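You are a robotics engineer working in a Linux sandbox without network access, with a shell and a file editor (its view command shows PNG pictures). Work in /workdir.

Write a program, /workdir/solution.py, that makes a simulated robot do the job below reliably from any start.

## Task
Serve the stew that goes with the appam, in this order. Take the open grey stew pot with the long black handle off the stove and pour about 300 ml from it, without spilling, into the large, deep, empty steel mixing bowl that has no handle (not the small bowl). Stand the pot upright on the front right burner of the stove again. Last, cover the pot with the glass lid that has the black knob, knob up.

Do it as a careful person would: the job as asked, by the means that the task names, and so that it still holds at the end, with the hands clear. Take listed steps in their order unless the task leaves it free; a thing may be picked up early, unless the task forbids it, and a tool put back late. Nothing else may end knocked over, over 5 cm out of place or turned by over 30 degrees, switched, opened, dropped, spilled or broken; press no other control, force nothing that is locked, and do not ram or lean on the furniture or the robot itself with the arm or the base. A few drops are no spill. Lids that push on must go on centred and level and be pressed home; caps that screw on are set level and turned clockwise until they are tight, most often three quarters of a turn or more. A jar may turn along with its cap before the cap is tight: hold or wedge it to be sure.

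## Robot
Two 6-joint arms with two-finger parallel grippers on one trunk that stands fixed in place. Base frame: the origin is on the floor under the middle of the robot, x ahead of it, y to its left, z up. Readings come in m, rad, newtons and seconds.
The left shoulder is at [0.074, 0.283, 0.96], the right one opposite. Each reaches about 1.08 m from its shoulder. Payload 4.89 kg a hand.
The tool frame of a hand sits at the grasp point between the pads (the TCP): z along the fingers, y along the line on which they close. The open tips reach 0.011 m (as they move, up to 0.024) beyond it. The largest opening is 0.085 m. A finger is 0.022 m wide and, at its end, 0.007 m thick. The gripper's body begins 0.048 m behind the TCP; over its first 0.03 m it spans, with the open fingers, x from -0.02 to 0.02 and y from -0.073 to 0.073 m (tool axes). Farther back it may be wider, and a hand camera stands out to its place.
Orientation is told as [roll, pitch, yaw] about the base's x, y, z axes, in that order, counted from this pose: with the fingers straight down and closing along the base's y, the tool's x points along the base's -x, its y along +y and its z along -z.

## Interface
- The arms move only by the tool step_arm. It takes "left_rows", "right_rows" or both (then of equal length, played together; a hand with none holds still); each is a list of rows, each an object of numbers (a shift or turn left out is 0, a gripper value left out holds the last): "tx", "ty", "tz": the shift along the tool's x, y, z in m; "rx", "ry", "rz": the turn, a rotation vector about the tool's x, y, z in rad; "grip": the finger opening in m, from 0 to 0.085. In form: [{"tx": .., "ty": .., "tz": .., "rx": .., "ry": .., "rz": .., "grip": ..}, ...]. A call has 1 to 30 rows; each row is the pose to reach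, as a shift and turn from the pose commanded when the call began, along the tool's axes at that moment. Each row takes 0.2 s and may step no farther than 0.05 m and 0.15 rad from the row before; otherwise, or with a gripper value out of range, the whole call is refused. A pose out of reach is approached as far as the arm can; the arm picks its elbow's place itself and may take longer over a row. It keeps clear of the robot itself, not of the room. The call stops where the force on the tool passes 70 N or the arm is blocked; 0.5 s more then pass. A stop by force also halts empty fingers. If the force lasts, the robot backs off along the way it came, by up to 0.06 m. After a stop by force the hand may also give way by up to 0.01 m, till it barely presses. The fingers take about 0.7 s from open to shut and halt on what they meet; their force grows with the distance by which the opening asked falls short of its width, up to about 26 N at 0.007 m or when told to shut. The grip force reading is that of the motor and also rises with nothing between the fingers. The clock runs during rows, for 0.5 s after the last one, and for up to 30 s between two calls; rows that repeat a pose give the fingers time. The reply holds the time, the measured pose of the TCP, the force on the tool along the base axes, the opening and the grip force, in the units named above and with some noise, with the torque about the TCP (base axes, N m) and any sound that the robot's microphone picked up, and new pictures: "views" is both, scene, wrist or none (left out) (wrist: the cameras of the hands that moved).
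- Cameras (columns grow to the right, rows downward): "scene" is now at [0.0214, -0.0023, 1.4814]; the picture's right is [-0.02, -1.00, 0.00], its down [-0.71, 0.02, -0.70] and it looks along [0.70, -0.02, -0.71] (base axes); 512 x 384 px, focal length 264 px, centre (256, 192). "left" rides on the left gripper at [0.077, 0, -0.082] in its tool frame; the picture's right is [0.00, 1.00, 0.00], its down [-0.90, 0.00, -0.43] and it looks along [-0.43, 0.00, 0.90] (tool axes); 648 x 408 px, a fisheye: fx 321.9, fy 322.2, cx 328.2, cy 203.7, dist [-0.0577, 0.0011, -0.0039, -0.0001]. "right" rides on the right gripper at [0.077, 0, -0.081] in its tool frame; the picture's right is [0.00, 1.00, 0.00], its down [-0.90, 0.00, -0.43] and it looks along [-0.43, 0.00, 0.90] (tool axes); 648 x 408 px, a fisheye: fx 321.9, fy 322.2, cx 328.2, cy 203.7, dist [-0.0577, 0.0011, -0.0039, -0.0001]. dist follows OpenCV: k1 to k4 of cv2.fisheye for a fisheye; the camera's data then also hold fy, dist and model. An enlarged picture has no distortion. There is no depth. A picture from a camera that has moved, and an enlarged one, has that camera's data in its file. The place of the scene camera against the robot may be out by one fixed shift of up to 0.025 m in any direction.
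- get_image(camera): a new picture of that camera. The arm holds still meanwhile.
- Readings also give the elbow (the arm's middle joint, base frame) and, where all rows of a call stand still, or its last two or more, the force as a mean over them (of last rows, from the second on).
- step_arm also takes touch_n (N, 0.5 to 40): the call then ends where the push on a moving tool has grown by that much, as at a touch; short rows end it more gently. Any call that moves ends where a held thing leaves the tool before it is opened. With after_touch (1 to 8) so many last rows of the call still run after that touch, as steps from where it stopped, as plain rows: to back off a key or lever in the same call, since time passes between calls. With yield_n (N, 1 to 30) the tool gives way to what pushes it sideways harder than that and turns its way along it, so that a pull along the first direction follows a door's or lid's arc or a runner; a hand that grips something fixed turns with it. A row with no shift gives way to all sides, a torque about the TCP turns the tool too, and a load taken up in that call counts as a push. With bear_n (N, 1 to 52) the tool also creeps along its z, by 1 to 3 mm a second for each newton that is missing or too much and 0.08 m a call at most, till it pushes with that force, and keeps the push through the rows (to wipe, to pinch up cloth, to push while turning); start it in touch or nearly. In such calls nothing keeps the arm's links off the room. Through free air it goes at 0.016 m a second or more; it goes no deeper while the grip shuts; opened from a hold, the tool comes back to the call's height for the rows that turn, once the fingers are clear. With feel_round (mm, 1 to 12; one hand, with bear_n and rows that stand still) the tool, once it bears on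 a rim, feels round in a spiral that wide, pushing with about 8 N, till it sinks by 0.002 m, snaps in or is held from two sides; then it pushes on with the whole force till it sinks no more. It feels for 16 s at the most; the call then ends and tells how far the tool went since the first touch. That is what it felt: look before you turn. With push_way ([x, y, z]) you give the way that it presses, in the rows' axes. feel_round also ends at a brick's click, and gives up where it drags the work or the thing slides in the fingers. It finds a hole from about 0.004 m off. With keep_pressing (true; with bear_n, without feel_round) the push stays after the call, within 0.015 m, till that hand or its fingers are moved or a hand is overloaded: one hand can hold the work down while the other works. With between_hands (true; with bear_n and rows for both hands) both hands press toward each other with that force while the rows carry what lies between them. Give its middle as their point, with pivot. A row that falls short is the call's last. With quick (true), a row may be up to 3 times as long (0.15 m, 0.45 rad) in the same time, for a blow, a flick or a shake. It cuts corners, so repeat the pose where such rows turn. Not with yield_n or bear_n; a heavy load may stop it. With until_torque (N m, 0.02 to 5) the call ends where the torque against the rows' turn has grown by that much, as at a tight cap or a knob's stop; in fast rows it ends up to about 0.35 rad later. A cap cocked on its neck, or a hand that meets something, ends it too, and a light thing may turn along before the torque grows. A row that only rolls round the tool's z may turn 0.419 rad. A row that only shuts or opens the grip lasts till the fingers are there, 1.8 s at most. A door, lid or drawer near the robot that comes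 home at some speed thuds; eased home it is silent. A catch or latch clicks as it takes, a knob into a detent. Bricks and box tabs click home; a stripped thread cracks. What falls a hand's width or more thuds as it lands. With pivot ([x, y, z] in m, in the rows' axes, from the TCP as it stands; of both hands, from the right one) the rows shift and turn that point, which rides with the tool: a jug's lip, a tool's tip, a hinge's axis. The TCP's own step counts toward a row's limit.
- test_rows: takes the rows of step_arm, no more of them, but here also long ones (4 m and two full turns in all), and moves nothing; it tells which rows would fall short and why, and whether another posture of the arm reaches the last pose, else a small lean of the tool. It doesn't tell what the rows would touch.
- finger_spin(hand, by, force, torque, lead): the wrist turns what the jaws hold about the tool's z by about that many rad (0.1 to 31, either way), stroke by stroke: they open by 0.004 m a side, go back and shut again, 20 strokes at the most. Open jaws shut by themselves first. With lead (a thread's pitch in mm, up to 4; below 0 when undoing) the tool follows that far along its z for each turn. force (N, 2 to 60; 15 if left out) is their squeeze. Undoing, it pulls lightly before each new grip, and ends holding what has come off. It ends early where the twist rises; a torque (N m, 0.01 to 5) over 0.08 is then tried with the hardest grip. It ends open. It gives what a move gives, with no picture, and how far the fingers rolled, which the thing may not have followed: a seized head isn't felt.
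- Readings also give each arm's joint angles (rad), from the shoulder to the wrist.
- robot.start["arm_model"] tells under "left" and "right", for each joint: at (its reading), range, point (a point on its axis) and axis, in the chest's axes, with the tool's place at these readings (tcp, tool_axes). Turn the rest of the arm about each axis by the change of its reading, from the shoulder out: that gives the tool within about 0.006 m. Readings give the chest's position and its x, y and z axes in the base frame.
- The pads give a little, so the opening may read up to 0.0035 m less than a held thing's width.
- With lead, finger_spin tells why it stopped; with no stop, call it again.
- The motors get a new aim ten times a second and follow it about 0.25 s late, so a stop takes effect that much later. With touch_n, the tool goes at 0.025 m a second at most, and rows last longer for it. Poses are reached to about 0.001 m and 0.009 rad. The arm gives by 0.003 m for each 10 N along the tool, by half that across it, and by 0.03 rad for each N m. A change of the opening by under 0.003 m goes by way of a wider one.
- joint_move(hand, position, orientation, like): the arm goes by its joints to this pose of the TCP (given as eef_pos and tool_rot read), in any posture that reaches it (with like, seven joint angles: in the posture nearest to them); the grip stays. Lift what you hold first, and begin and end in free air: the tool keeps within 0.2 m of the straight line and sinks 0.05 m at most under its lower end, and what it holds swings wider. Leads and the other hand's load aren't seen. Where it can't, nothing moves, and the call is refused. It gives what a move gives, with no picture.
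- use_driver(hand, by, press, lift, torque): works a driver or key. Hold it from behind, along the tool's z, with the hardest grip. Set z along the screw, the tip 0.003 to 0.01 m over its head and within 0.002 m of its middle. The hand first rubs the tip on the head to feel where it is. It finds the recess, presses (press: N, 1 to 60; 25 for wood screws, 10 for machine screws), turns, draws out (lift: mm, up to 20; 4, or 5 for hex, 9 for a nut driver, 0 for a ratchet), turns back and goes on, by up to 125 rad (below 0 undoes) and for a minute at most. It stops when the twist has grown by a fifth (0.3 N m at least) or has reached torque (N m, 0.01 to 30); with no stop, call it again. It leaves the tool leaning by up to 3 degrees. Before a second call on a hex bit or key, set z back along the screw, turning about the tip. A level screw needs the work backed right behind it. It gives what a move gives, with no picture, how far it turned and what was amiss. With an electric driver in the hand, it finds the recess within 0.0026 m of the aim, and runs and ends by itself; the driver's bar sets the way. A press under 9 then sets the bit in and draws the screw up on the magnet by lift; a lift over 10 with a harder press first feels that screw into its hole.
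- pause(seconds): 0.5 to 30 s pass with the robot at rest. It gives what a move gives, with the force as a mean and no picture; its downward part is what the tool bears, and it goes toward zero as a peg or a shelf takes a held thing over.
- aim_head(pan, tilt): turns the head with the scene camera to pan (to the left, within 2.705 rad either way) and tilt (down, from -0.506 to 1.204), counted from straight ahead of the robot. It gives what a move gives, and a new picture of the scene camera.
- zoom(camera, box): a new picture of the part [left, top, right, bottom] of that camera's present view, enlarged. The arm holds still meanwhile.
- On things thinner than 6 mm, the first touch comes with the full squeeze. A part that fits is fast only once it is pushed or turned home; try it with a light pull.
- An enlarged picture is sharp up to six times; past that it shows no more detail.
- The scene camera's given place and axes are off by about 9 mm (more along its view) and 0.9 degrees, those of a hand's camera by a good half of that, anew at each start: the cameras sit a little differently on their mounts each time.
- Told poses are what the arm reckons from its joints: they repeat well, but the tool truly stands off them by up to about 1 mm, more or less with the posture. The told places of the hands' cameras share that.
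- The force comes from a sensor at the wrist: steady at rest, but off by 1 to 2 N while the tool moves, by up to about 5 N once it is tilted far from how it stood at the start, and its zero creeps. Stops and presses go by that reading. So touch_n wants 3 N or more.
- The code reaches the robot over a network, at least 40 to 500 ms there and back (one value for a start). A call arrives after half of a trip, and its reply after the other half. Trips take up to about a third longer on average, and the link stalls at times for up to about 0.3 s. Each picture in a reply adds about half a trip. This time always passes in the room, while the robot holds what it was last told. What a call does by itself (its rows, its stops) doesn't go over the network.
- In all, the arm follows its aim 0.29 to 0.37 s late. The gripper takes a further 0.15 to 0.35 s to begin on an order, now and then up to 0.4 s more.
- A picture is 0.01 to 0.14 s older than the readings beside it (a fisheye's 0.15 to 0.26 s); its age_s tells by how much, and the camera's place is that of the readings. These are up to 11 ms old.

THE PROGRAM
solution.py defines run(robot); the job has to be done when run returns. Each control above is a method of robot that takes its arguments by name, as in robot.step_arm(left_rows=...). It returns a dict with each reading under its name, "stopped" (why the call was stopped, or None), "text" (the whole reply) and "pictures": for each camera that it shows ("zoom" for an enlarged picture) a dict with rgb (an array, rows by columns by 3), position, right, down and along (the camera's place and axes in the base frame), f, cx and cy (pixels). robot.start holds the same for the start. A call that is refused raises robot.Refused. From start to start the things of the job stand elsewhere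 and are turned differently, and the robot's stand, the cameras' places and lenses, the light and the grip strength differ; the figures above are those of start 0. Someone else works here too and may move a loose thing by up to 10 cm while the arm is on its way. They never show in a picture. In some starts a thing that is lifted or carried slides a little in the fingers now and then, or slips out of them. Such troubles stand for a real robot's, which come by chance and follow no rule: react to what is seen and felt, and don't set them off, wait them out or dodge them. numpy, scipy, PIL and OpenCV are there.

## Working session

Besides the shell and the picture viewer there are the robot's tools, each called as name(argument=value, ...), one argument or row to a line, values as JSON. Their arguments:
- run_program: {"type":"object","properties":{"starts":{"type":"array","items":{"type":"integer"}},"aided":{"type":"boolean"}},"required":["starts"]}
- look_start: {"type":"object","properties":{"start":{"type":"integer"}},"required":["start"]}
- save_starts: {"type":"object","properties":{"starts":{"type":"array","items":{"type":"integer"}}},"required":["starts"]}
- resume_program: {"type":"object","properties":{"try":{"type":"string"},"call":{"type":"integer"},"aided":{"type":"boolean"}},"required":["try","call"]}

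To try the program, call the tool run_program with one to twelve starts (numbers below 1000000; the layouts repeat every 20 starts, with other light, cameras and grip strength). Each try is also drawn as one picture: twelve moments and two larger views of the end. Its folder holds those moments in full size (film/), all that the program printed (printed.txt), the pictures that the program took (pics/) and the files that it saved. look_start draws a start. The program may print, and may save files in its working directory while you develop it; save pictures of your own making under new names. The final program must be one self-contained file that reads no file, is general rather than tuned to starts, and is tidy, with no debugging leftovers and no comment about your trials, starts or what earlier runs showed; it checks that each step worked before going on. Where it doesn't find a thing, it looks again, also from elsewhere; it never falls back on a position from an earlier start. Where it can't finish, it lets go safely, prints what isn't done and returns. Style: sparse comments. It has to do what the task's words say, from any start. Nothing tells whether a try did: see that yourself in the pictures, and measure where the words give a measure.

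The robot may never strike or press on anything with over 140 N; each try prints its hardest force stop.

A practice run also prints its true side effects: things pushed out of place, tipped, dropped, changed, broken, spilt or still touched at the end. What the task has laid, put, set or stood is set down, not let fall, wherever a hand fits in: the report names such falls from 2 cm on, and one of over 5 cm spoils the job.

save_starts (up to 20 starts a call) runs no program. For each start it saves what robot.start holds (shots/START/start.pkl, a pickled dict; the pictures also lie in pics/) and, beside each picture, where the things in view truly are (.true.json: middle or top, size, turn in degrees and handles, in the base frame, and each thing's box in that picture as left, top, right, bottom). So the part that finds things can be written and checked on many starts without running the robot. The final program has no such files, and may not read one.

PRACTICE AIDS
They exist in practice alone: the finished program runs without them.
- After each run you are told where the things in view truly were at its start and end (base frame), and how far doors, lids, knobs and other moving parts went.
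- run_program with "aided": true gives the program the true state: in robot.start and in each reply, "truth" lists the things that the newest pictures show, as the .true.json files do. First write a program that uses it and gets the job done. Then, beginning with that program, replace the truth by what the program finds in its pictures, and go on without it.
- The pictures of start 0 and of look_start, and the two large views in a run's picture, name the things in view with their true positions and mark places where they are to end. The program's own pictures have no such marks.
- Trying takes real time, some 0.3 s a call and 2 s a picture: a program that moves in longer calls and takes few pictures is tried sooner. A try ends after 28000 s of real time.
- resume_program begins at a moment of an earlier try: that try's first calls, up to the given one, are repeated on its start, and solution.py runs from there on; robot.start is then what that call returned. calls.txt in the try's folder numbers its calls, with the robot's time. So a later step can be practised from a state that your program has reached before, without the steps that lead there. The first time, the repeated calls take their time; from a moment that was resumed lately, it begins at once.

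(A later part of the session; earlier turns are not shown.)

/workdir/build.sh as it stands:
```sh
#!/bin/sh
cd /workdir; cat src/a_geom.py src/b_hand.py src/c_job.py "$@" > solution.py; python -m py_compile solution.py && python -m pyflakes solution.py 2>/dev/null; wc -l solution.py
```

run_program(
  starts=[118],
  aided=true,
)

```text
start 118: the program ran to its end; ended at 106 s after 66 calls; force stops 0; side effects: stew pot is still touched; picture: runs/041_start118/film.png
truly, at the start (base frame, m): stew pot middle [0.793, 0.304, 0.985], turned -90.0 degrees; steel mixing bowl middle [0.589, 0.002, 0.847], turned 168.0 degrees; large glass lid middle [0.591, -0.32, 0.829], turned -160.0 degrees; front right burner knob middle [0.666, 0.29, 0.854], turned to 0.0 degrees (shut 0.0, open 150.0); back right burner knob middle [0.666, 0.41, 0.854], turned to 0.0 degrees (shut 0.0, open 150.0)
truly, at the end (base frame, m): stew pot middle [0.798, 0.301, 0.985], turned -90.0 degrees; steel mixing bowl middle [0.589, 0.002, 0.847], turned 168.0 degrees; large glass lid middle [0.591, -0.32, 0.829], turned -160.0 degrees; pan support middle [0.844, 0.298, 0.917], turned -44.0 degrees; back right burner knob middle [0.666, 0.41, 0.854], turned to 0.0 degrees (shut 0.0, open 150.0); front right burner knob middle [0.666, 0.29, 0.854], turned to 0.0 degrees (shut 0.0, open 150.0); back left burner knob middle [0.666, 0.54, 0.854], turned to 150.0 degrees (shut 0.0, open 150.0); pan support middle [0.842, 0.65, 0.916], turned -70.0 degrees; fluted dinner plate middle [0.808, 0.671, 0.949], turned -90.0 degrees; burner head middle [0.842, 0.65, 0.909], turned -30.0 degrees; appam pancake middle [0.806, 0.675, 0.948]; front left burner knob middle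 [0.666, 0.66, 0.854], turned to 0.0 degrees (shut 0.0, open 150.0); pan support middle [1.077, 0.3, 0.916], turned -60.0 degrees; burner head middle [1.077, 0.3, 0.909], turned 0.0 degrees; appam pan middle [0.878, -0.035, 0.826], turned -90.0 degrees
truly, parts that move: front right burner knob turns from 0 (shut) to 150 (open) degrees: 0 at the start, 0 to 0 on the way, 0 at the end; back right burner knob turns from 0 (shut) to 150 (open) degrees: 0 at the start, 0 to 0 on the way, 0 at the end; back left burner knob turns from 0 (shut) to 150 (open) degrees: 150 at the start, 150 to 150 on the way, 150 at the end; front left burner knob turns from 0 (shut) to 150 (open) degrees: 0 at the start, 0 to 0 on the way, 0 at the end
```

```bash
cd /workdir; ./build.sh; grep -E "POT|calib|corner|load|see " runs/041_start118/log.txt | cut -c1-220; grep play runs/041_start118/log.txt | tail -12 | cut -c1-230 | awk 'NR<4||NR>10'
```

```text
936 solution.py
80   calib Pot [ 827.5  294.8 1030.1] n[0.1 1.6] yaw 20.6 seen 0.91
87   calib Pot [ 827.5  294.8 1030.2] n[0.1 1.5] yaw 20.5 seen 1.00
87 POT Pot [ 827.5  294.8 1030.1] n[0.1 1.6] yaw 140.6 seen 0.00 burner [ 839.5  298.8 1030.1] mount [-3.8 -2.5 13.7] [-0.1  0.2 -0.1] RMOUNT [-3.2 -1.6  3.2] [ 0.2 -0.3 -0. ]
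98   load -1.87 65.7 [5.46, -5.25, 1.87] [-0.14, 0.19, 1.09]
100   see Pot [ 827.5  294.8 1030.1] n[0.1 1.6] yaw 140.6 seen 0.00 => Pot [ 827.5  294.8 1030.2] n[0.  1.5] yaw 140.4 seen 1.00
105   corner [102.8  42. ]
108   load -1.46 74.1 [5.34, -5.0, 1.46] [-0.14, 0.19, 1.03]
109   corner [99.1 41.6]
111   load -1.46 77.2 [4.86, -4.96, 1.46] [-0.14, 0.15, 1.02]
113   corner [96.9 41.7]
115   load -1.83 80.4 [4.76, -5.03, 1.83] [-0.17, 0.21, 1.01]
116   corner [95.2 41.6]
119   load -2.12 83.6 [4.85, -4.73, 2.12] [-0.22, 0.28, 0.96]
120   corner [93.  41.7]
122   load -1.91 86.8 [4.99, -5.31, 1.91] [-0.16, 0.23, 1.03]
123   corner [91.2 41.6]
126   load -1.23 90.0 [3.46, -4.85, 1.23] [-0.11, 0.21, 1.09]
127   corner [90.6 42.3]
130   load -0.9 93.1 [1.98, -3.07, 0.9] [-0.06, 0.28, 1.05]
133   corner [87.9 43. ]
136   load -0.78 96.3 [1.99, -2.74, 0.78] [-0.06, 0.3, 1.08]
137   corner [86.1 43.1]
144   load -0.7 99.5 [1.79, -2.04, 0.7] [-0.07, 0.35, 1.03]
145   corner [84.7 43.6]
148   load -0.03 102.7 [-0.15, -2.06, 0.03] [-0.06, 0.46, 1.02]
149   corner [83.4 43.3]
154   load 0.57 105.8 [0.37, -1.57, -0.57] [-0.03, 0.41, 1.07]
156   see Pot [ 827.5  294.8 1030.1] n[0.1 1.6] yaw 140.6 seen 0.00 => Pot [ 832.4  291.4 1030.2] n[0.1 1.5] yaw 140.2 seen 0.99
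94   play 19 None 8 False left t63.5 p[ 627.2  435.8 1012.6] F[ 5.6 -5.2  1.9] M[-0.2  0.2  1.1] open 76.6 ff 0 sag [-0.7 -0.   0.2] [-0.1 -0.1  0.1] q[-0.   0.2  0.   2.1  0.7 -2.2 -0.9]
105   play 22 None 4 False left t71.8 p[ 717.1  376.4 1012.4] F[ 5.4 -4.9  1.3] M[-0.1  0.1  1. ] open 76.6 ff 0 sag [-0.4 -0.1  0. ] [0.  0.  0.2] q[ 0.1  0.4  0.   1.8  0.6 -2.3 -0.9]
109   play 1 None None False left t75.0 p[ 720.3  374.6 1012.7] F[ 5.  -4.7  1.5] M[-0.1  0.2  1. ] open 76.6 ff 0 sag [-0.5  0.3  0.3] [-0.1 -0.1  0.2] q[ 0.1  0.4  0.   1.8  0.6 -2.3 -0.9]
145   play 1 None None False left t100.4 p[ 732.8  366.9 1011.1] F[-0.3 -1.9  0.1] M[-0.1  0.5  1.1] open 76.6 ff 0 sag [-1.4  1.5 -1.3] [0.1 0.5 0.2] q[ 0.1  0.4  0.   1.8  0.6 -2.3 -0.9]
149   play 1 None None False left t103.6 p[ 733.6  365.8 1011.4] F[-0.9 -1.5 -0.3] M[-0.   0.4  1. ] open 76.6 ff 0 sag [-2.2  1.5 -1. ] [0.2 0.5 0.3] q[ 0.1  0.5  0.   1.7  0.6 -2.3 -0.9]
```

```bash
cd /workdir; cat build.sh; wc -l src/*; cat src/a_geom.py
```

```text
#!/bin/sh
cd /workdir; cat src/a_geom.py src/b_hand.py src/c_job.py "$@" > solution.py; python -m py_compile solution.py && python -m pyflakes solution.py 2>/dev/null; wc -l solution.py
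  324 src/a_geom.py
  168 src/b_hand.py
  444 src/c_job.py
  936 total
"""Pour 300 ml of stew into the mixing bowl, put the pot back on its burner and cover it."""
import cv2
import numpy as np
from scipy.ndimage import gaussian_filter, maximum_filter
from scipy.optimize import least_squares
from scipy.spatial.transform import Rotation

UP = np.array([0.0, 0.0, 1.0])
DOWN = np.diag([-1.0, 1.0, -1.0])

# Sizes of the things (m), and the heights at which their outlines are searched for.
POT_R, POT_LUG, POT_Z = 0.0844, 0.0036, 1.03
LUG_TO_HANDLE = np.radians(5.9)
BURNER_R, BURNER_BELOW_RIM = 0.0915, 0.134
BOWL_R, BOWL_Z = 0.0945, 0.893
LID_R, LID_Z, KNOB_ABOVE_RING = 0.1005, 0.806, 0.042

# The stew: the portion (ml), what has left the pot at a tilt (degrees), and how it is weighed.
PORTION, LEEWAY = 300.0, 30.0
AMOUNTS, TILTS = (0, 150, 300, 520), (22, 26.5, 30.5, 38)
ML_PER_NEWTON, MOMENT_GAIN, STEW_BELOW_RIM, WEIGHING_ERROR = 99.0, 1.07, 0.033, 50.0


class Trouble(Exception):
    """A step that didn't work."""


def rot(v):
    return Rotation.from_rotvec(np.asarray(v, float)).as_matrix()


def rotvec(R):
    return Rotation.from_matrix(R).as_rotvec()


def heading(a):
    a = np.asarray(a, float)
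    return np.stack([np.cos(a), np.sin(a), 0 * a], -1)


def flat(v):
    return float(np.hypot(v[0], v[1]))


def frame(z, y):
    z = z / np.linalg.norm(z)
    y = y - z * (y @ z)
    y = y / np.linalg.norm(y)
    return np.array([np.cross(y, z), y, z]).T


def leaning(azimuth, lean, roll=0.0):
    """Fingers down, rolled, then leant towards the azimuth (degrees)."""
    azimuth, lean, roll = np.radians([azimuth, lean, roll])
    return rot(UP * azimuth) @ rot([0, -lean, 0]) @ rot(UP * roll) @ DOWN


# ---------------------------------------------------------------- seeing

def camera_axes(pic):
    return np.array([pic['right'], pic['down'], pic['along']]).T


def remounted(pic, mount):
    """The picture with its camera shifted and turned on the hand (tool axes)."""
    turn = rot(pic['tool'] @ mount[3:])
    return dict(pic, position=pic['position'] + pic['tool'] @ mount[:3],
                **{k: turn @ pic[k] for k in ('right', 'down', 'along')})


def project(pic, points):
    x, y, z = np.moveaxis((points - pic['position']) @ camera_axes(pic), -1, 0)
    if pic.get('model') == 'fisheye':
        r = np.hypot(x, y) + 1e-12
        t = np.arctan2(r, z)
        scale = np.where(t < 1.4, t * np.polyval([*pic['dist'][::-1], 1], t * t), 1e3) / r
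    else:
        scale = 1 / np.maximum(z, 1e-6)
    return np.stack([pic['cx'] + pic['f'] * x * scale,
                     pic['cy'] + pic.get('fy', pic['f']) * y * scale], -1)


def rays_through(pic, uv):
    xy = (uv - [pic['cx'], pic['cy']]) / [pic['f'], pic.get('fy', pic['f'])]
    r = np.hypot(*xy.T) + 1e-12
    t = np.arctan(r)
    if pic.get('model') == 'fisheye':
        for _ in range(12):
            t = np.minimum(r / np.polyval([*pic['dist'][::-1], 1], t * t), 1.4)
    return np.c_[xy * (np.sin(t) / r)[:, None], np.cos(t)]


def pixels(pic, uv, blur=0.0):
    """Log brightness at these places of the picture; NaN outside it."""
    image = gaussian_filter(np.log(pic['rgb'].mean(2, dtype=np.float32) + 12), blur)
    uv = np.clip(uv - 0.5, -9, 9999).astype(np.float32)
    return cv2.remap(image, uv[..., 0], uv[..., 1], cv2.INTER_LINEAR, borderValue=np.nan)


def sample(pic, points, blur=0.0):
    return pixels(pic, project(pic, points), blur)


def circle_centres(pic, radius, z, low, high, least=0.3, step=0.003):
    """Likely centres of level circles of this radius at height z, best first."""
    pad = radius + 4 * step
    xs, ys = (np.arange(a - pad, b + pad, step) for a, b in zip(low, high))
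    grid = np.stack(np.broadcast_arrays(xs[:, None], ys[None, :], z), -1)
    gx, gy = (np.nan_to_num(g) for g in np.gradient(sample(pic, grid, 0.8)))
    field = (gx + 1j * gy) ** 2 / (gx * gx + gy * gy + 0.04 ** 2)
    n = int(pad / step)
    k = np.arange(-n, n + 1) * step
    w = k[:, None] + 1j * k[None, :]
    band = np.exp(-0.5 * ((np.abs(w) - radius) / step) ** 2)
    kernel = band * np.exp(2j * np.angle(w)) / band.sum()
    score = cv2.filter2D(field.real, -1, kernel.real) + cv2.filter2D(field.imag, -1, kernel.imag)
    score, grid = score[n:-n, n:-n], grid[n:-n, n:-n]
    peaks = (score == maximum_filter(score, 25)) & (score > least)
    return grid[peaks][np.argsort(-score[peaks])][:5]


class Ring:
    """A round outline in space."""

    ANGLES = np.radians(np.arange(0, 360, 2))
    radius = None
    line_width = 0.0        # of the bright line that it shows as; 0 for the edge of a bright thing
    turns = (0.0,)          # about its axis, worth trying when matching it

    def __init__(self, centre, axes=np.eye(3)):
        self.centre, self.axes, self.seen = np.array(centre, float), axes, 0.0

    def profile(self, a):
        return np.full(np.shape(a), self.radius)

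    def moved(self, shift, turn=np.zeros(3)):
        """A copy, shifted, and turned about its own axes."""
        return type(self)(self.centre + shift, self.axes @ rot(turn))

    def slope(self):
        return np.degrees(np.arccos(min(1.0, self.axes[2, 2])))

    def merit(self):
        return self.seen

    def tone(self, pic, inner, outer):
        """Typical log brightness between two radii."""
        points = np.linspace(inner, outer, 8)[:, None, None] * heading(self.ANGLES) @ self.axes.T
        values = sample(pic, self.centre + points)
        return np.nanmedian(values) if np.isfinite(values).any() else np.nan

    def trace(self, pic, reach, turns=(0.0,)):
        """The best match within reach in the picture, and the rays (camera axes) to its outline."""
        a, step = self.ANGLES, 0.5
        ways, mean = heading(a) @ self.axes.T, self.profile(a).mean()
        base = self.centre + mean * ways
        uv = project(pic, base)
        normal = (np.roll(uv, -1, 0) - np.roll(uv, 1, 0)) @ [[0, 1], [-1, 0]]
        normal /= np.linalg.norm(normal, axis=1, keepdims=True) + 1e-9
        sight = self.centre - pic['position']
        scale, axes = pic['f'] / np.linalg.norm(sight), frame(sight, pic['down']) * [1, 1, 1.5]
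        radial, *gains = (((project(pic, base + 1e-4 * v) - uv) * normal).sum(1) / 1e-4 for v in (ways, *axes.T))
        gains = np.array(gains)

        span = int((2.5 * reach + 0.008) * scale / step) + 16
        view = pixels(pic, uv + np.arange(-span, span + 1)[:, None, None] * step * normal)
        sigma = max(1.1, 0.4 * self.line_width * scale) / step
        if self.line_width:
            view, gap = gaussian_filter(view, (0.6 * sigma, 0)), int(2.2 * sigma)
            strength = 0.5 * (view - np.maximum(np.roll(view, gap, 0), np.roll(view, -gap, 0)))
        else:
            strength = -gaussian_filter(view, (sigma, 0), order=(1, 0)) * sigma
        strength = np.nan_to_num(strength).clip(0)
        vote = gaussian_filter(strength / (strength + 0.04), (max(1.5, 0.05 * reach * scale / step), 0))
        columns = np.arange(len(a))

        def rows(offsets):
            return np.clip(np.rint(offsets / step).astype(int) + span, 0, 2 * span)

        shifts = np.linspace(-reach, reach, 21)
        trials = np.stack(np.meshgrid(shifts, shifts, shifts), -1).reshape(-1, 3)
        shapes = [(self.profile(a - t) - mean) * radial for t in turns]
        offsets = trials @ gains[:, ::3]
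        scores = np.array([vote[rows(s[::3] + offsets), columns[::3]].mean(1) for s in shapes])
        i, j = np.unravel_index(scores.argmax(), scores.shape)
        window = rows(shapes[i] + trials[j] @ gains + np.arange(-7, 8)[:, None] * step).clip(1, 2 * span - 1)
        best = window[strength[window, columns].argmax(0), columns]
        low, top, high = (strength[best + k, columns] for k in (-1, 0, 1))
        seen = (top > 0.012) & (top > low) & (top > high)
        peak = best - span + 0.5 * (high - low) / np.maximum(2 * top - low - high, 1e-9)
        ring = self.moved(axes @ trials[j], UP * turns[i])
        return ring, rays_through(pic, (uv + peak[:, None] * step * normal)[seen])

    def misses(self, pic, rays):
        """By how much the rays pass the outline, as seen from the camera."""
        eye, rays = (pic['position'] - self.centre) @ self.axes, rays @ camera_axes(pic).T @ self.axes
        hit = eye[:2] - rays[:, :2] * eye[2] / rays[:, 2:]
        r = np.hypot(*hit.T)
        slant = (rays[:, :2] * hit).sum(1) / r / rays[:, 2]
        return (r - self.profile(np.arctan2(hit[:, 1], hit[:, 0]))) / np.hypot(1, slant)

    def fit(self, views, shift=0.03, tilt=0.03, turn=0.1, calibrate=False):
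        """Fit to (picture, rays) pairs. Returns the ring and the correction of the camera's mount."""
        freedom = np.r_[shift, shift, shift, tilt, tilt, turn, np.repeat([0.004, 0.007], 3) * calibrate]

        def unpack(x):
            x = x * freedom
            ring, mount = self.moved(x[:3], x[3:6]), x[6:]
            return ring, mount, np.concatenate([ring.misses(remounted(p, mount), rays) for p, rays in views])

        def errors(x):
            miss = unpack(x)[2] / 0.0005
            return np.r_[0.4 * miss / (1 + miss ** 2) ** 0.3, x]

        ring, mount, miss = unpack(least_squares(errors, np.zeros(12), max_nfev=30).x)
        ring.seen = (np.abs(miss) < 0.0008).sum() / len(self.ANGLES) / len(views)
        return ring, mount

    def find(self, pic, reach=0.02, tilt=0.01):
        """The ring as this picture shows it, within reach of its present place."""
        ring, turns = self, self.turns
        for bound in (reach, 0.005, 0.002):
            ring, rays = ring.trace(pic, bound, turns)
            ring, _ = ring.fit([(pic, rays)], tilt=tilt)
            turns = np.radians([-4, -2, 0, 2, 4]) if len(turns) > 1 else turns
        return ring

    @classmethod
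    def spot(cls, pic, z, low, high, seen, guesses=()):
        """Such things at about height z in this area, the likeliest first."""
        guesses = [*guesses, *map(cls, circle_centres(pic, cls.radius, z, low, high))]
        rings = [ring for ring in (guess.find(pic) for guess in guesses)
                 if ring.seen > seen and abs(ring.centre[2] - z) < 0.03 and ring.looks_right(pic)]
        return sorted(rings, key=cls.merit, reverse=True)

    def again(self, pic, seen):
        """The same thing in a new picture, even if it was moved; None if it isn't there."""
        near = self.centre[:2]
        return next(iter(self.spot(pic, self.centre[2], near - 0.13, near + 0.13, seen, [self])), None)


class Bowl(Ring):
    name, radius = 'bowl', BOWL_R

    def looks_right(self, pic):
        """A broad steel rim and a bright bottom."""
        outside = self.tone(pic, 0.102, 0.12)
        return self.tone(pic, 0.086, 0.092) > outside + 0.7 and self.tone(pic, 0.01, 0.05) > outside + 0.5

    def merit(self):
        """The widest vessel is the one that seems highest."""
        return self.centre[2]


class EmptyBowl(Bowl):
    def looks_right(self, pic):
        """The bare wall is darker than the rim."""
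        return super().looks_right(pic) and self.tone(pic, 0.055, 0.08) < self.tone(pic, 0.086, 0.092) - 0.1


class Lid(Ring):
    name, radius, line_width = 'lid', LID_R, 0.003

    def looks_right(self, pic):
        """A steel ring round clear glass, with a dark knob."""
        rim, glass = self.tone(pic, LID_R - 0.001, LID_R + 0.001), self.tone(pic, 0.04, 0.08)
        knob = self.moved(0.03 * UP).tone(pic, 0.002, 0.02)
        return rim > max(glass, knob) + 0.2 and glass < self.tone(pic, 0.11, 0.13) + 0.6

    def knob(self):
        return self.centre + KNOB_ABOVE_RING * self.axes[:, 2]


class Cover(Lid):
    """The lid where it lies on the pot."""

    def looks_right(self, pic):
        """The knob shows dark against the stew."""
        return self.moved(0.03 * UP).tone(pic, 0.002, 0.02) < self.tone(pic, 0.045, 0.065) - 0.3


class Pot(Ring):
    """The pot's flange with its six lugs; the x axis points at the middle of one."""

    radius, line_width, turns = POT_R, 0.001, np.radians(np.arange(-28, 29, 4))

    def profile(self, a):
        off = np.abs((a + np.pi / 6) % (np.pi / 3) - np.pi / 6)
        return POT_R + POT_LUG * np.clip(0.5 + (np.radians(15) - off) / np.radians(4.5), 0, 1)

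    def looks_right(self, pic):
        """Pale stew in a dark pot."""
        return self.tone(pic, 0.005, 0.04) > self.tone(pic, 0.1, 0.12) + 0.7

    def find(self, pic, reach=0.03, tilt=0.05):
        return super().find(pic, reach, tilt)

    def handle(self):
        return np.arctan2(self.axes[1, 0], self.axes[0, 0]) + LUG_TO_HANDLE

    def turned_to_handle(self, pics):
        """The same pot with its x axis at the lug where the handle's two straight edges show."""
        along, across = np.arange(0.115, 0.18, 0.001)[:, None, None], np.linspace(-0.02, 0.02, 81)[:, None]
        scores = np.zeros(6)
        for k in range(6):
            a = self.handle() + k * np.pi / 3
            strip = self.centre - 0.003 * UP + along * heading(a) + across * heading(a + np.pi / 2)
            for pic in pics:
                slope = np.nan_to_num(gaussian_filter(sample(pic, strip), 1.5, order=(0, 1)))
                edges = np.abs(np.median(slope, 0))
                scores[k] += min(edges[5:24].max(), edges[-24:-5].max())
        if scores.max() < 1.8 * np.sort(scores)[-2]:
            raise Trouble("the pot's handle wasn't found")
        return self.moved(0, UP * scores.argmax() * np.pi / 3)

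    def burner(self, pics):
        """Where the rim is when the pot stands in the middle of the burner under it."""
        shifts = np.arange(-0.12, 0.121, 0.002)
        centres = self.centre + np.stack(np.meshgrid(shifts, shifts, -BURNER_BELOW_RIM), -1).reshape(-1, 1, 3)
        ways, score = heading(self.ANGLES[::3]), 0
        for pic in pics:
            inner, ring, outer = (sample(pic, centres + (BURNER_R + d) * ways) for d in (-0.0045, 0, 0.0045))
            score += np.nan_to_num(ring - np.maximum(inner, outer)).clip(0, 0.6).mean(1) / len(pics)
        return centres[score.argmax(), 0] + BURNER_BELOW_RIM * UP if score.max() > 0.07 else self.centre
```

```bash
cd /workdir; cat src/b_hand.py
```

```text
# ---------------------------------------------------------------- moving

class Hand:
    """One arm: its commanded pose, its moves and its camera."""

    def __init__(self, robot, name, readings):
        self.robot, self.name, self.readings = robot, name, readings
        self.aim = self.pose()
        model = robot.start['arm_model'][name]
        self.base = np.add(model['point'][0], robot.start['chest position'])
        pic, (p, R) = robot.start['pictures'][name], self.aim
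        self.eye, self.eye_axes = R.T @ (pic['position'] - p), R.T @ camera_axes(pic)
        self.mount = np.zeros(6)

    def call(self, control, **arguments):
        try:
            reply = getattr(self.robot, control)(**arguments)
        except self.robot.Refused:
            self.readings.update(self.robot.pause(seconds=0.5))
            self.aim = self.pose()
            raise
        self.readings.update(reply)
        return reply

    def read(self, what):
        return np.array(self.readings[f'{self.name}_{what}'], float)

    def pose(self):
        return self.read('eef_pos'), Rotation.from_euler('xyz', self.read('tool_rot')).as_matrix() @ DOWN

    def rows(self, poses, grip=None):
        p0, R0 = self.aim
        extra = {} if grip is None else {'grip': grip}
        rows = [np.r_[R0.T @ (p - p0), rotvec(R0.T @ R)].tolist() for p, R in poses]
        return {f'{self.name}_rows': [dict(zip(('tx', 'ty', 'tz', 'rx', 'ry', 'rz'), r), **extra) for r in rows]}

    def reaches(self, poses):
        return 'every row is in reach' in self.robot.test_rows(**self.rows(poses))['text']

    def play(self, poses, grip=None, touch=None):
        """Run through the poses. With touch (N), tells whether it ended at one."""
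        options = {} if touch is None else {'touch_n': touch}
        for i in range(0, len(poses), 30):
            reply = self.call('step_arm', **self.rows(poses[i:i + 30], grip), **options)
            if reply['stopped'] or 'out of reach' in reply['text']:
                self.aim, why = self.pose(), reply['stopped'] or 'a pose is out of reach'
                if 'as much as was asked' in why:
                    return True
                raise Trouble(f'{self.name} hand: {why}')
            self.aim = poses[i:i + 30][-1]
        return False

    def move(self, p, R=None, step=0.04, turn=0.12, via=(), gently=False, **options):
        """A move in straight legs; gently, it speeds up and slows down, within one call if it can."""
        p0, R0 = self.aim
        points, spin = np.array([p0, *via, p]), np.zeros(3) if R is None else rotvec(R @ R0.T)
        marks = np.r_[0, np.linalg.norm(np.diff(points, axis=0), axis=1).cumsum()]
        n = max(marks[-1] / step, np.linalg.norm(spin) / turn, 1)
        n = int(np.ceil(max(min(30, n * np.pi / 2), marks[-1] / 0.031) if gently else n))
        shares = np.arange(1, n + 1) / n
        if gently:
            shares = (1 - np.cos(np.pi * shares)) / 2
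        path = np.transpose([np.interp(shares * marks[-1], marks, axis) for axis in points.T])
        return self.play([(q, rot(share * spin) @ R0) for q, share in zip(path, shares)], **options)

    def settle(self):
        """Count further moves from where the hand truly is."""
        self.aim = self.pose()[0], self.aim[1]

    def grip(self, opening):
        self.play([self.aim] * 2, grip=opening)
        return float(self.read('opening'))

    def load(self):
        """The downward force on the hand, once it has come to rest."""
        for _ in range(2):
            self.call('pause', seconds=0.5)
        return -self.read('mean force')[2]

    def postures(self, postures):
        """Go through these joint angles."""
        start = self.robot.start
        model = start['arm_model'][self.name]
        for angles in postures:
            p, R = np.array(model['tcp']), np.array(model['tool_axes']).T
            for angle, at, point, axis in list(zip(angles, model['at'], model['point'], model['axis']))[::-1]:
                turn = rot(np.multiply(axis, angle - at))
                p, R = point + turn @ (p - point), turn @ R
            rpy = Rotation.from_matrix(R @ DOWN).as_euler('xyz')
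            reply = self.call('joint_move', hand=self.name, position=(p + start['chest position']).tolist(),
                              orientation=rpy.tolist(), like=list(angles))
            self.aim = self.pose()
            if reply['stopped']:
                raise Trouble(f'{self.name} hand: {reply["stopped"]}')

    def watch(self, eye, target):
        """Put the camera at eye, upright, and point it at the target."""
        R = frame(target - eye, -UP) @ self.eye_axes.T
        self.move(eye - R @ self.eye, R)

    def look(self, centre=None, radius=None):
        """A picture of everything in view, or an enlarged one of a sphere."""
        p, R = self.pose()
        if centre is None:
            pic = self.call('get_image', camera=self.name)['pictures'][self.name]
        else:
            lens = dict(self.robot.start['pictures'][self.name], position=p + R @ self.eye,
                        **dict(zip(('right', 'down', 'along'), (R @ self.eye_axes).T)))
            uv, size = project(lens, centre), lens['rgb'].shape[1::-1]
            half = lens['f'] * np.arctan(radius / np.linalg.norm(centre - lens['position']))
            box = np.r_[np.maximum(uv - half, 0), np.minimum(uv + half, size)].astype(int)
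            pic = self.call('zoom', camera=self.name, box=box.tolist())['pictures']['zoom']
        return remounted(dict(pic, tool=R), self.mount)

    def azimuth(self, point):
        return np.degrees(np.arctan2(point[1] - self.base[1], point[0] - self.base[0]))


class Hold:
    """Where a held thing sits in the hand."""

    def __init__(self, hand, thing):
        self.hand, self.kind = hand, type(thing)
        p, R = hand.pose()
        self.centre, self.axes = R.T @ (thing.centre - p), R.T @ thing.axes

    def thing(self):
        p, R = self.hand.pose()
        return self.kind(p + R @ self.centre, R @ self.axes)

    def pose(self, centre, axes):
        """The hand's pose that puts the thing there."""
        R = axes @ self.axes.T
        return centre - R @ self.centre, R

    def facing(self, axes, azimuth):
        """The thing's axes, turned about the vertical till the fingers point along the azimuth (degrees)."""
        x, y, _ = axes @ self.axes[2]
        return rot(UP * (np.radians(azimuth) - np.arctan2(y, x))) @ axes


class HandleGrip:
    """Poses for a slanted grip: one finger under the handle's root, the other on top further out.

    The pot's weight wedges the handle between them. They shut no further than SQUEEZE, or they
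    would lever the pot round. Poses are told by the lower finger's corner.
    """

    CORNER = np.array([0.011, 0.038, 0.0145])
    OPENING, SQUEEZE, WALL, LEDGE = 0.076, 0.06, 0.0925, 0.037

    def __init__(self, pot):
        self.centre, self.way = pot.centre, heading(pot.handle())
        self.slant = heading(pot.handle() - np.radians(20))
        self.fingers = np.cross(self.slant, UP)

    def pose(self, out, below, roll=54):
        roll = np.radians(roll)
        R = frame(self.fingers, -(self.slant * np.cos(roll) + UP * np.sin(roll)))
        corner = self.centre + out * self.way + 0.0103 * np.cross(self.way, UP) - below * UP
        return corner - R @ self.CORNER, R

    def corner(self, hand):
        p, R = hand.pose()
        corner = p + R @ self.CORNER - self.centre
        return corner @ self.way, -corner[2]
```

```bash
cd /workdir; cat src/c_job.py
```

```text
# ---------------------------------------------------------------- the job

# Joint angles that turn the left wrist over, from fingers down to fingers level.
WRIST_TURN = [(-0.1, -0.1, 0, 1.6, 1.3, 0.6, -0.3), (-0.1, -0.1, 0, 1.6, 1.0, 0.25, -0.3),
              (-0.1, -0.1, 0, 1.6, 0.8, -0.25, -0.3), (-0.1, -0.1, 0, 1.6, 0.4, -0.25, -0.3),
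              (-0.1, -0.1, 0, 1.6, 0.0, -0.5, -0.3), (-0.1, -0.1, 0, 1.6, 0.0, -1.0, -0.3),
              (-0.1, -0.1, 0, 1.6, 0.0, -1.6, -0.5), (0.1, 0.0, 0, 1.6, 0.0, -2.2, -0.7)]
WRIST_DOWN = (-0.1, -0.2, 0, 1.47, 1.26, 1.57, -0.1)
LEFT_REST, RIGHT_REST = np.array([0.5, 0.35, 1.3]), np.array([0.3, -0.6, 1.25])
STOVE_VIEWS = np.array([[0.6, 0.33, 1.3], [0.6, 0.12, 1.3], [0.6, 0.55, 1.3]])
COUNTER_VIEWS = np.array([[0.48, -0.25, 1.27], [0.55, -0.5, 1.22], [0.55, -0.02, 1.22]])
CARRY_HEIGHT, READY_TILT = 0.05, 13.0
SPARE_YAW = 8.0     # room that the wrist keeps from the forearm, in case the pot turns in the fingers


class Job:
    def __init__(self, robot):
        readings = dict(robot.start)
        self.left, self.right = Hand(robot, 'left', readings), Hand(robot, 'right', readings)
        self.troubles = (Trouble, robot.Refused)
        self.bowl = self.pot = self.burner = self.hold = self.full = None
        self.poured, self.due = 0.0, PORTION / 2
        self.stands, self.covered, self.at_stove = True, False, False

    def run(self):
        try:
            self.persist(self.serve, 6)
            self.persist(self.cover_pot, 15)
        except self.troubles:
            steps = {'pouring the stew': self.served(), 'standing the pot on its burner': self.stands,
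                     'covering the pot': self.covered}
            print('Not done:', ', '.join(step for step, done in steps.items() if not done) or 'clearing the hands')
        else:
            print(f'Done: about {self.poured:.0f} ml served, the pot is back on its burner and covered.')

    def persist(self, step, attempts):
        for remaining in reversed(range(attempts)):
            try:
                return step()
            except self.troubles as trouble:
                print(f'Trouble: {trouble}')
                if not remaining or self.at_stove:
                    raise

    def served(self):
        return self.poured > PORTION - LEEWAY

    def on_burner(self, pot):
        return np.linalg.norm(pot.centre - self.burner) < 0.02 and pot.slope() < 6

    # ---- finding things

    def search(self, kind, z):
        """Find a thing on the counter with the right hand's camera, and confirm it from close by."""
        hand = self.right
        for view in COUNTER_VIEWS:
            hand.move(view, DOWN)
            for guess in kind.spot(hand.look(), z, (0.3, -0.85), (0.85, 0.25), 0.5):
                place = np.r_[guess.centre[:2], z]
                hand.move(place + 0.22 * UP, DOWN)
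                thing = kind(place).again(hand.look(), 0.65)
                if thing:
                    return kind(np.r_[thing.centre[:2], z])
        raise Trouble(f"the {kind.name} wasn't found")

    def watch_stove(self):
        self.right.watch(self.pot.centre + [-0.1, -0.24, 0.28], self.pot.centre + 0.03 * UP)

    def see(self, guess):
        """The pot as the right hand sees it near the guess, or None."""
        for turns in 0.07 * heading([[0, 1.6, 3.1, 4.7], [0.8, 2.4, 3.9, 5.5]]):
            pic = self.right.look(guess.centre, guess.radius + 0.045)
            for turn in (np.zeros(3), *turns):
                pot = guess.moved(0, turn).find(pic, 0.03, 0.1).find(pic, 0.008, 0.1)
                if pot.seen > 0.8:
                    return pot
        return None

    def pot_from_above(self):
        """Pictures of the pot with the wrist rolled three ways, each with the pot as it shows there."""
        hand = self.left
        for view in STOVE_VIEWS:
            hand.move(view, leaning(0, 5))
            for pot in Pot.spot(hand.look(), POT_Z, (0.5, -0.05), (0.98, 0.7), 0.35):
                sights = []
                for roll in (-90, 0, 90):
                    R = leaning(0, 15, roll)
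                    hand.move(pot.centre - [0.04, 0, 0] - 0.17 * R[:, 2], R)
                    pic = hand.look(pot.centre - [0.03, 0, 0], 0.17)
                    pot = pot.again(pic, 0.6)
                    if not pot:
                        break
                    sights.append((pic, pot))
                else:
                    return sights
        raise Trouble("the pot wasn't found")

    def measure_pot(self, sights):
        """Add a view from the front, and fix the pot, its handle, its burner and both cameras' mounts."""
        left, right, pot = self.left, self.right, sights[-1][1]
        self.pot = pot
        self.watch_stove()
        left.move(pot.centre + [-0.18, 0, 0.085], leaning(5, 82, 180))
        front = left.look(pot.centre - [0.02, 0, 0.04], 0.17)
        sights = [*sights, (front, pot.find(front))]
        views = [(pic, seen.trace(pic, 0.001)[1]) for pic, seen in sights]
        pot, mount = pot.fit(views, calibrate=True)
        singly = [seen.seen for _, seen in sights]
        if min(singly) < 0.5 or pot.seen < 0.88 * np.mean(singly):
            raise Trouble('the pot was moved')
        left.mount = left.mount + mount
        pics = [remounted(pic, mount) for pic, _ in views]
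        self.pot = pot.turned_to_handle(pics[:3])
        if self.burner is None:
            self.burner = pot.burner(pics)
        self.stands = self.on_burner(pot)

        pic = right.look(pot.centre, 0.13)
        seen = pot.find(pic)
        if seen.seen < 0.7 or np.linalg.norm(seen.centre - pot.centre) > 0.025:
            raise Trouble('the pot was moved')
        view = pic, seen.trace(pic, 0.001)[1]
        right.mount = right.mount + pot.fit([view], shift=0.0005, tilt=0.003, turn=0.003, calibrate=True)[1]

    def bowl_stays(self):
        """Look at the bowl again; tells whether it is still where it was."""
        old = self.bowl.centre
        for eye in ([0, -0.19, 0.33], [0.08, -0.14, 0.36], [-0.08, -0.2, 0.33]):
            self.right.watch(old + eye, old + [0, 0.05, 0.02])
            centres = circle_centres(self.right.look(), BOWL_R, BOWL_Z, old[:2] - 0.12, old[:2] + 0.12, 0.4)
            if any(flat(centre - old) < 0.015 for centre in centres):
                return True
            if len(centres):
                self.bowl = Bowl(centres[0])
                return False
        self.bowl = None
        raise Trouble('the bowl is out of sight')

    # ---- the pot

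    def serve(self):
        if not self.served() and not self.bowl:
            self.bowl = self.search(Bowl if self.poured else EmptyBowl, BOWL_Z)
        self.right.move(RIGHT_REST, DOWN)
        sights = self.pot_from_above()
        self.left.move(LEFT_REST, DOWN)
        self.at_stove = True
        self.left.postures(WRIST_TURN)
        try:
            self.measure_pot(sights)
            if not (self.served() and self.stands):
                self.take_pot()
            if not self.served():
                self.pour()
        finally:
            try:
                if self.hold:
                    self.return_pot()
            finally:
                self.clear_stove()

    def clear_stove(self):
        """Take both hands away, the left one empty and pointing down again."""
        hand = self.left
        if self.hold and self.holds_pot():
            hand.move(hand.aim[0] - 0.3 * UP, step=0.002, touch=7)
            self.leave_handle()
        elif self.hold:
            self.hold = None
            hand.move(hand.aim[0] - 0.07 * hand.aim[1][:, 2], step=0.01)
        self.right.move(RIGHT_REST, DOWN)
        hand.move(np.r_[hand.aim[0][:2], 1.25], grip=0.085)
        hand.postures([*WRIST_TURN[::-1], WRIST_DOWN])
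        self.at_stove = False

    def holds_pot(self):
        return self.left.read('opening') > HandleGrip.SQUEEZE + 0.001 and self.left.read('finger_force') > 8

    def seat_grip(self, grip):
        """Feel for the pot's wall and the ledge under the handle, and shut the fingers there."""
        hand, below = self.left, grip.LEDGE + 0.005
        if hand.move(*grip.pose(grip.WALL + 0.01, below), step=0.005, touch=4):
            return False
        if not hand.move(*grip.pose(grip.WALL - 0.007, below), step=0.001, touch=3):
            return False
        out = grip.corner(hand)[0] + 0.002
        hand.move(*grip.pose(out, below))
        if not hand.move(*grip.pose(out, grip.LEDGE - 0.007), step=0.001, touch=3):
            return False
        below = grip.corner(hand)[1]
        if out > grip.WALL + 0.006 or below > grip.LEDGE + 0.0035:
            return False
        hand.play([grip.pose(out, below, roll) for roll in (51, 48, 46, 44, 43)])
        return hand.grip(grip.SQUEEZE) < 0.073 and self.holds_pot()

    def leave_handle(self):
        hand, grip = self.left, HandleGrip(self.hold.thing() if self.hold else self.pot)
        self.hold = None
        hand.grip(float(np.clip(hand.read('opening') + 0.004, grip.OPENING, 0.085)))
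        out, below = grip.corner(hand)
        low = max(below, grip.LEDGE) + 0.005
        hand.move(*grip.pose(out + 0.004, low, 55), step=0.003, turn=0.06)
        hand.move(*grip.pose(0.22, low, 55), step=0.02)
        hand.move(*grip.pose(0.23, -0.05))

    def take_pot(self):
        hand, grip = self.left, HandleGrip(self.pot)
        path = [grip.pose(0.23, -0.05), grip.pose(0.21, grip.LEDGE + 0.005), grip.pose(0.09, grip.LEDGE, 43)]
        if not hand.reaches(path):
            raise Trouble("the pot's handle is out of reach")
        hand.move(*path[0], grip=grip.OPENING)
        blocked = hand.move(*path[1], step=0.005, touch=8)
        empty, seen = hand.load(), self.see(self.pot)
        if blocked or not seen or flat(seen.centre - self.pot.centre) > 0.004:
            raise Trouble('the pot was moved')
        if self.seat_grip(grip):
            self.hold, self.stands = Hold(hand, self.pot), False
            p, R = hand.aim
            hand.move(p + 0.014 * UP, rot(0.04 * np.cross(UP, grip.way)) @ R, step=0.003, turn=0.01)
            if hand.load() - empty > 12:
                hand.move(p + CARRY_HEIGHT * UP, step=0.006, gently=True)
                self.check_hold()
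                return
            hand.move(p, R, step=0.003, turn=0.01, touch=10)
        self.leave_handle()
        raise Trouble("the pot's handle wasn't gripped well")

    def check_hold(self, slack=0.0):
        """Measure how the pot sits in the fingers. Tells whether it has slid by more than the slack (degrees)."""
        expected = self.hold.thing()
        seen = self.see(expected)
        if not seen and not self.holds_pot():
            raise Trouble('the pot is no longer in the hand')
        slid = bool(seen) and np.degrees(np.linalg.norm(rotvec(seen.axes @ expected.axes.T))) > slack
        if slid:
            self.hold = Hold(self.left, seen)
        return slid

    def weigh(self):
        """The stew in the held pot (ml, up to a constant), told by the moment on the hand and by the force."""
        hand, pot = self.left, self.hold.thing()
        lever = (pot.centre - STEW_BELOW_RIM * pot.axes[:, 2] - hand.pose()[0]) * [1, 1, 0]
        force, moment = np.mean([(hand.load(), hand.read('moment') @ np.cross(UP, lever)) for _ in range(3)], 0)
        return ML_PER_NEWTON * np.array([MOMENT_GAIN * moment / (lever @ lever), force])

    def pouring(self, yaw, tilt, height=None):
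        """The hand's pose with the pot's far lip over the middle of the bowl."""
        level = Pot(self.pot.centre, self.hold.facing(self.pot.axes, yaw))
        way = heading(level.handle())
        turn = rot(np.cross(way, UP) * np.radians(tilt))
        lip = self.bowl.centre + (0.116 - 0.001 * tilt) * UP
        if height is not None:
            lip[2] = height
        return self.hold.pose(lip + POT_R * turn @ way, turn @ level.axes)

    def carry_to_bowl(self):
        """Bring the pot, level, over the bowl. Returns the fingers' yaw there."""
        hand, high = self.left, self.burner[2] + CARRY_HEIGHT
        for _ in range(6):
            if not self.bowl_stays():
                continue
            for yaw in (-5, -20, -35, 10, -50):
                above = self.pouring(yaw, 0, high)
                if hand.reaches([above, *(self.pouring(yaw + SPARE_YAW, t) for t in (READY_TILT, TILTS[-1]))]):
                    break
            else:
                raise Trouble('the bowl is out of reach')
            hand.move(*above, step=0.025, turn=0.04, gently=True)
            self.check_hold()
            if self.bowl_stays():
                return yaw
        raise Trouble("the bowl doesn't stay in place")

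    def raise_pot(self):
        """Level the pot at carrying height."""
        pot = self.hold.thing()
        axes = rot(UP * (pot.handle() - self.pot.handle())) @ self.pot.axes
        centre = np.r_[pot.centre[:2], self.burner[2] + CARRY_HEIGHT]
        self.left.move(*self.hold.pose(centre, axes), step=0.012, turn=0.03, gently=True)

    def ready_to_pour(self, yaw):
        """Lower the pot to the bowl and make sure of both. Returns the fingers' yaw."""
        for _ in range(6):
            self.left.move(*self.pouring(yaw, READY_TILT), step=0.012, turn=0.03, gently=True)
            if self.full is None:
                self.full = self.weigh()
            if not self.bowl_stays():
                self.raise_pot()
                yaw = self.carry_to_bowl()
            elif not self.check_hold(slack=1.5):
                return yaw
        raise Trouble("the pot and the bowl don't stay in place")

    def pour(self):
        """Pour half, then the rest. The tilt is the finest gauge; both weighings together overrule it."""
        ramp = (1 - np.cos(np.linspace(0, np.pi, 12)[1:])) / 2
        shares, yaw = np.r_[ramp, np.ones(8), ramp[-2::-1], 0], self.carry_to_bowl()
        for _ in range(6):
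            yaw, tilt = self.ready_to_pour(yaw), np.interp(self.due, AMOUNTS, TILTS)
            try:
                self.left.play([self.pouring(yaw, t) for t in READY_TILT + shares * (tilt - READY_TILT)])
            except self.left.robot.Refused as refusal:
                print(f'Trouble: {refusal}')
                continue
            self.check_hold(slack=1.5)
            weighed = self.full - self.weigh()
            self.poured = np.clip(self.due, weighed.min() - WEIGHING_ERROR, weighed.max() + WEIGHING_ERROR)
            if self.served():
                return
            self.due += min(PORTION - self.poured, PORTION / 2)
        raise Trouble(f'only about {self.poured:.0f} ml came out')

    def over_burner(self, height):
        """The hand's pose with the pot this high over its burner, turned as at the grip if the arm allows."""
        x, y, _ = HandleGrip(self.pot).fingers
        for yaw in np.degrees(np.arctan2(y, x)) + [0, -10, -20, 10]:
            path = [self.hold.pose(self.burner + z * UP, self.hold.facing(self.pot.axes, yaw + spare))
                    for z, spare in ((height, 0), (height, SPARE_YAW), (-0.02, 0))]
            if self.left.reaches(path):
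                return path[0]
        raise Trouble('the burner is out of reach')

    def return_pot(self):
        hand = self.left
        if not self.holds_pot():
            raise Trouble('the pot is no longer in the hand')
        self.raise_pot()
        hand.move(*self.over_burner(CARRY_HEIGHT), step=0.025, turn=0.04, gently=True)
        self.watch_stove()
        self.check_hold()
        hand.move(*self.over_burner(0.012), step=0.008, turn=0.03, gently=True)
        self.check_hold()
        hand.move(*self.over_burner(0.008), step=0.002, turn=0.02)
        if not hand.move(hand.aim[0] - 0.028 * UP, step=0.001, touch=7):
            raise Trouble("the pot didn't meet the burner")
        pot = self.hold.thing()
        self.leave_handle()
        pot = self.see(pot)
        if not (pot and self.on_burner(pot)):
            raise Trouble("the pot doesn't stand well on its burner")
        self.pot, self.stands = pot, True

    # ---- the lid

    def knob_attitude(self, hand, point):
        """The left hand leans to reach far, with its camera on the upper side."""
        return DOWN if hand is self.right else leaning(hand.azimuth(point) - 20, 25, 180)

    def take_lid(self, hand, lid):
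        """Grip the knob and lift the lid clear. Returns the hold."""
        R = self.knob_attitude(hand, lid.centre)
        hand.move(lid.knob() + 0.13 * UP, R, grip=0.085)
        for _ in range(6):
            if not hand.reaches([(lid.knob(), R), (lid.knob() + 0.13 * UP, R)]):
                raise Trouble('the lid is out of reach')
            hand.move(lid.knob() + 0.07 * UP)
            found = lid.again(hand.look(), 0.45)
            if not found:
                raise Trouble('the lid is not where it was')
            still, lid = flat(found.centre - lid.centre) < 0.004, found
            if still:
                break
        empty = hand.load()
        hand.settle()
        hand.move(lid.knob() + 0.025 * UP)
        if hand.move(lid.knob(), step=0.004, touch=4):
            hand.move(hand.aim[0] + 0.003 * UP)
        if hand.aim[0][2] > lid.knob()[2] + 0.008 or not 0.04 < hand.grip(0.0) < 0.056:
            raise Trouble("the lid's knob was missed")
        hold = Hold(hand, lid)
        hand.move(hand.aim[0] + 0.03 * UP, step=0.008)
        if hand.load() - empty < 2:
            raise Trouble("the lid doesn't hang free")
        return hold

    def put_lid(self, hold, centre, via=()):
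        """Carry the lid over the spot in one go, and lower it, level, till it rests."""
        hand, lid = hold.hand, hold.thing()
        turn = self.knob_attitude(hand, centre) @ self.knob_attitude(hand, lid.centre).T
        level = turn @ rot(np.cross(lid.axes[:, 2], UP)) @ lid.axes
        hand.settle()
        hand.move(*hold.pose(centre + 0.04 * UP, level), via=via, gently=True)
        if not hand.move(hand.aim[0] - 0.065 * UP, step=0.003, touch=4):
            raise Trouble('the lid found no support')
        hand.grip(0.085)

    def free_hand(self, hand):
        """Set down what the hand may still hold, open it and raise it."""
        if 0.02 < hand.read('opening') < 0.07:
            hand.move(np.r_[hand.aim[0][:2], LID_Z + 0.03], step=0.003, touch=4)
        hand.grip(0.085)
        hand.move(hand.aim[0] + np.clip(1.19 - hand.aim[0][2], 0, 0.12) * UP, step=0.02)

    def lid_within_reach(self):
        """Find the lid; where it lies too far for the left hand, the right one moves it towards the bowl."""
        lid = self.search(Lid, LID_Z)
        if flat(lid.centre - self.left.base) < 0.97:
            return lid
        try:
            hold = self.take_lid(self.right, lid)
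            spot = hold.thing().centre - 0.03 * UP
            spot[0] = min(spot[0], self.bowl.centre[0])
            while flat(spot - self.left.base) > 0.93 and flat(spot - self.bowl.centre) > 0.24:
                spot[1] += 0.005
            self.put_lid(hold, spot)
        finally:
            self.free_hand(self.right)
        return self.search(Lid, LID_Z)

    def lid_on_pot(self):
        """Look down on the pot. Returns the lid if it lies there."""
        hand, centre = self.left, self.pot.centre
        hand.move(centre + 0.16 * UP, self.knob_attitude(hand, centre))
        lid = Cover(centre).again(hand.look(), 0.45)
        self.covered = bool(lid) and np.linalg.norm(lid.centre - centre) < 0.012
        return lid

    def lay_lid(self, lid):
        hand, rim = self.left, self.pot.centre
        try:
            hold = self.take_lid(hand, lid)
            start, way = hand.aim[0], (hand.aim[0] - rim) * [1, 1, 0]
            via = [start + 0.1 * UP, rim + 0.11 * UP + way * 0.25 / flat(way)] if flat(way) > 0.25 else []
            self.put_lid(hold, rim, via)
        finally:
            self.free_hand(hand)

    def cover_pot(self):
        self.right.move(RIGHT_REST, DOWN)
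        lid = self.lid_on_pot()
        if not self.covered:
            if not lid:
                lid = self.lid_within_reach()
                self.right.move(RIGHT_REST, DOWN)
            self.lay_lid(lid)
            self.lid_on_pot()
        if not self.covered:
            raise Trouble("the lid doesn't sit well on the pot")


def run(robot):
    Job(robot).run()
```

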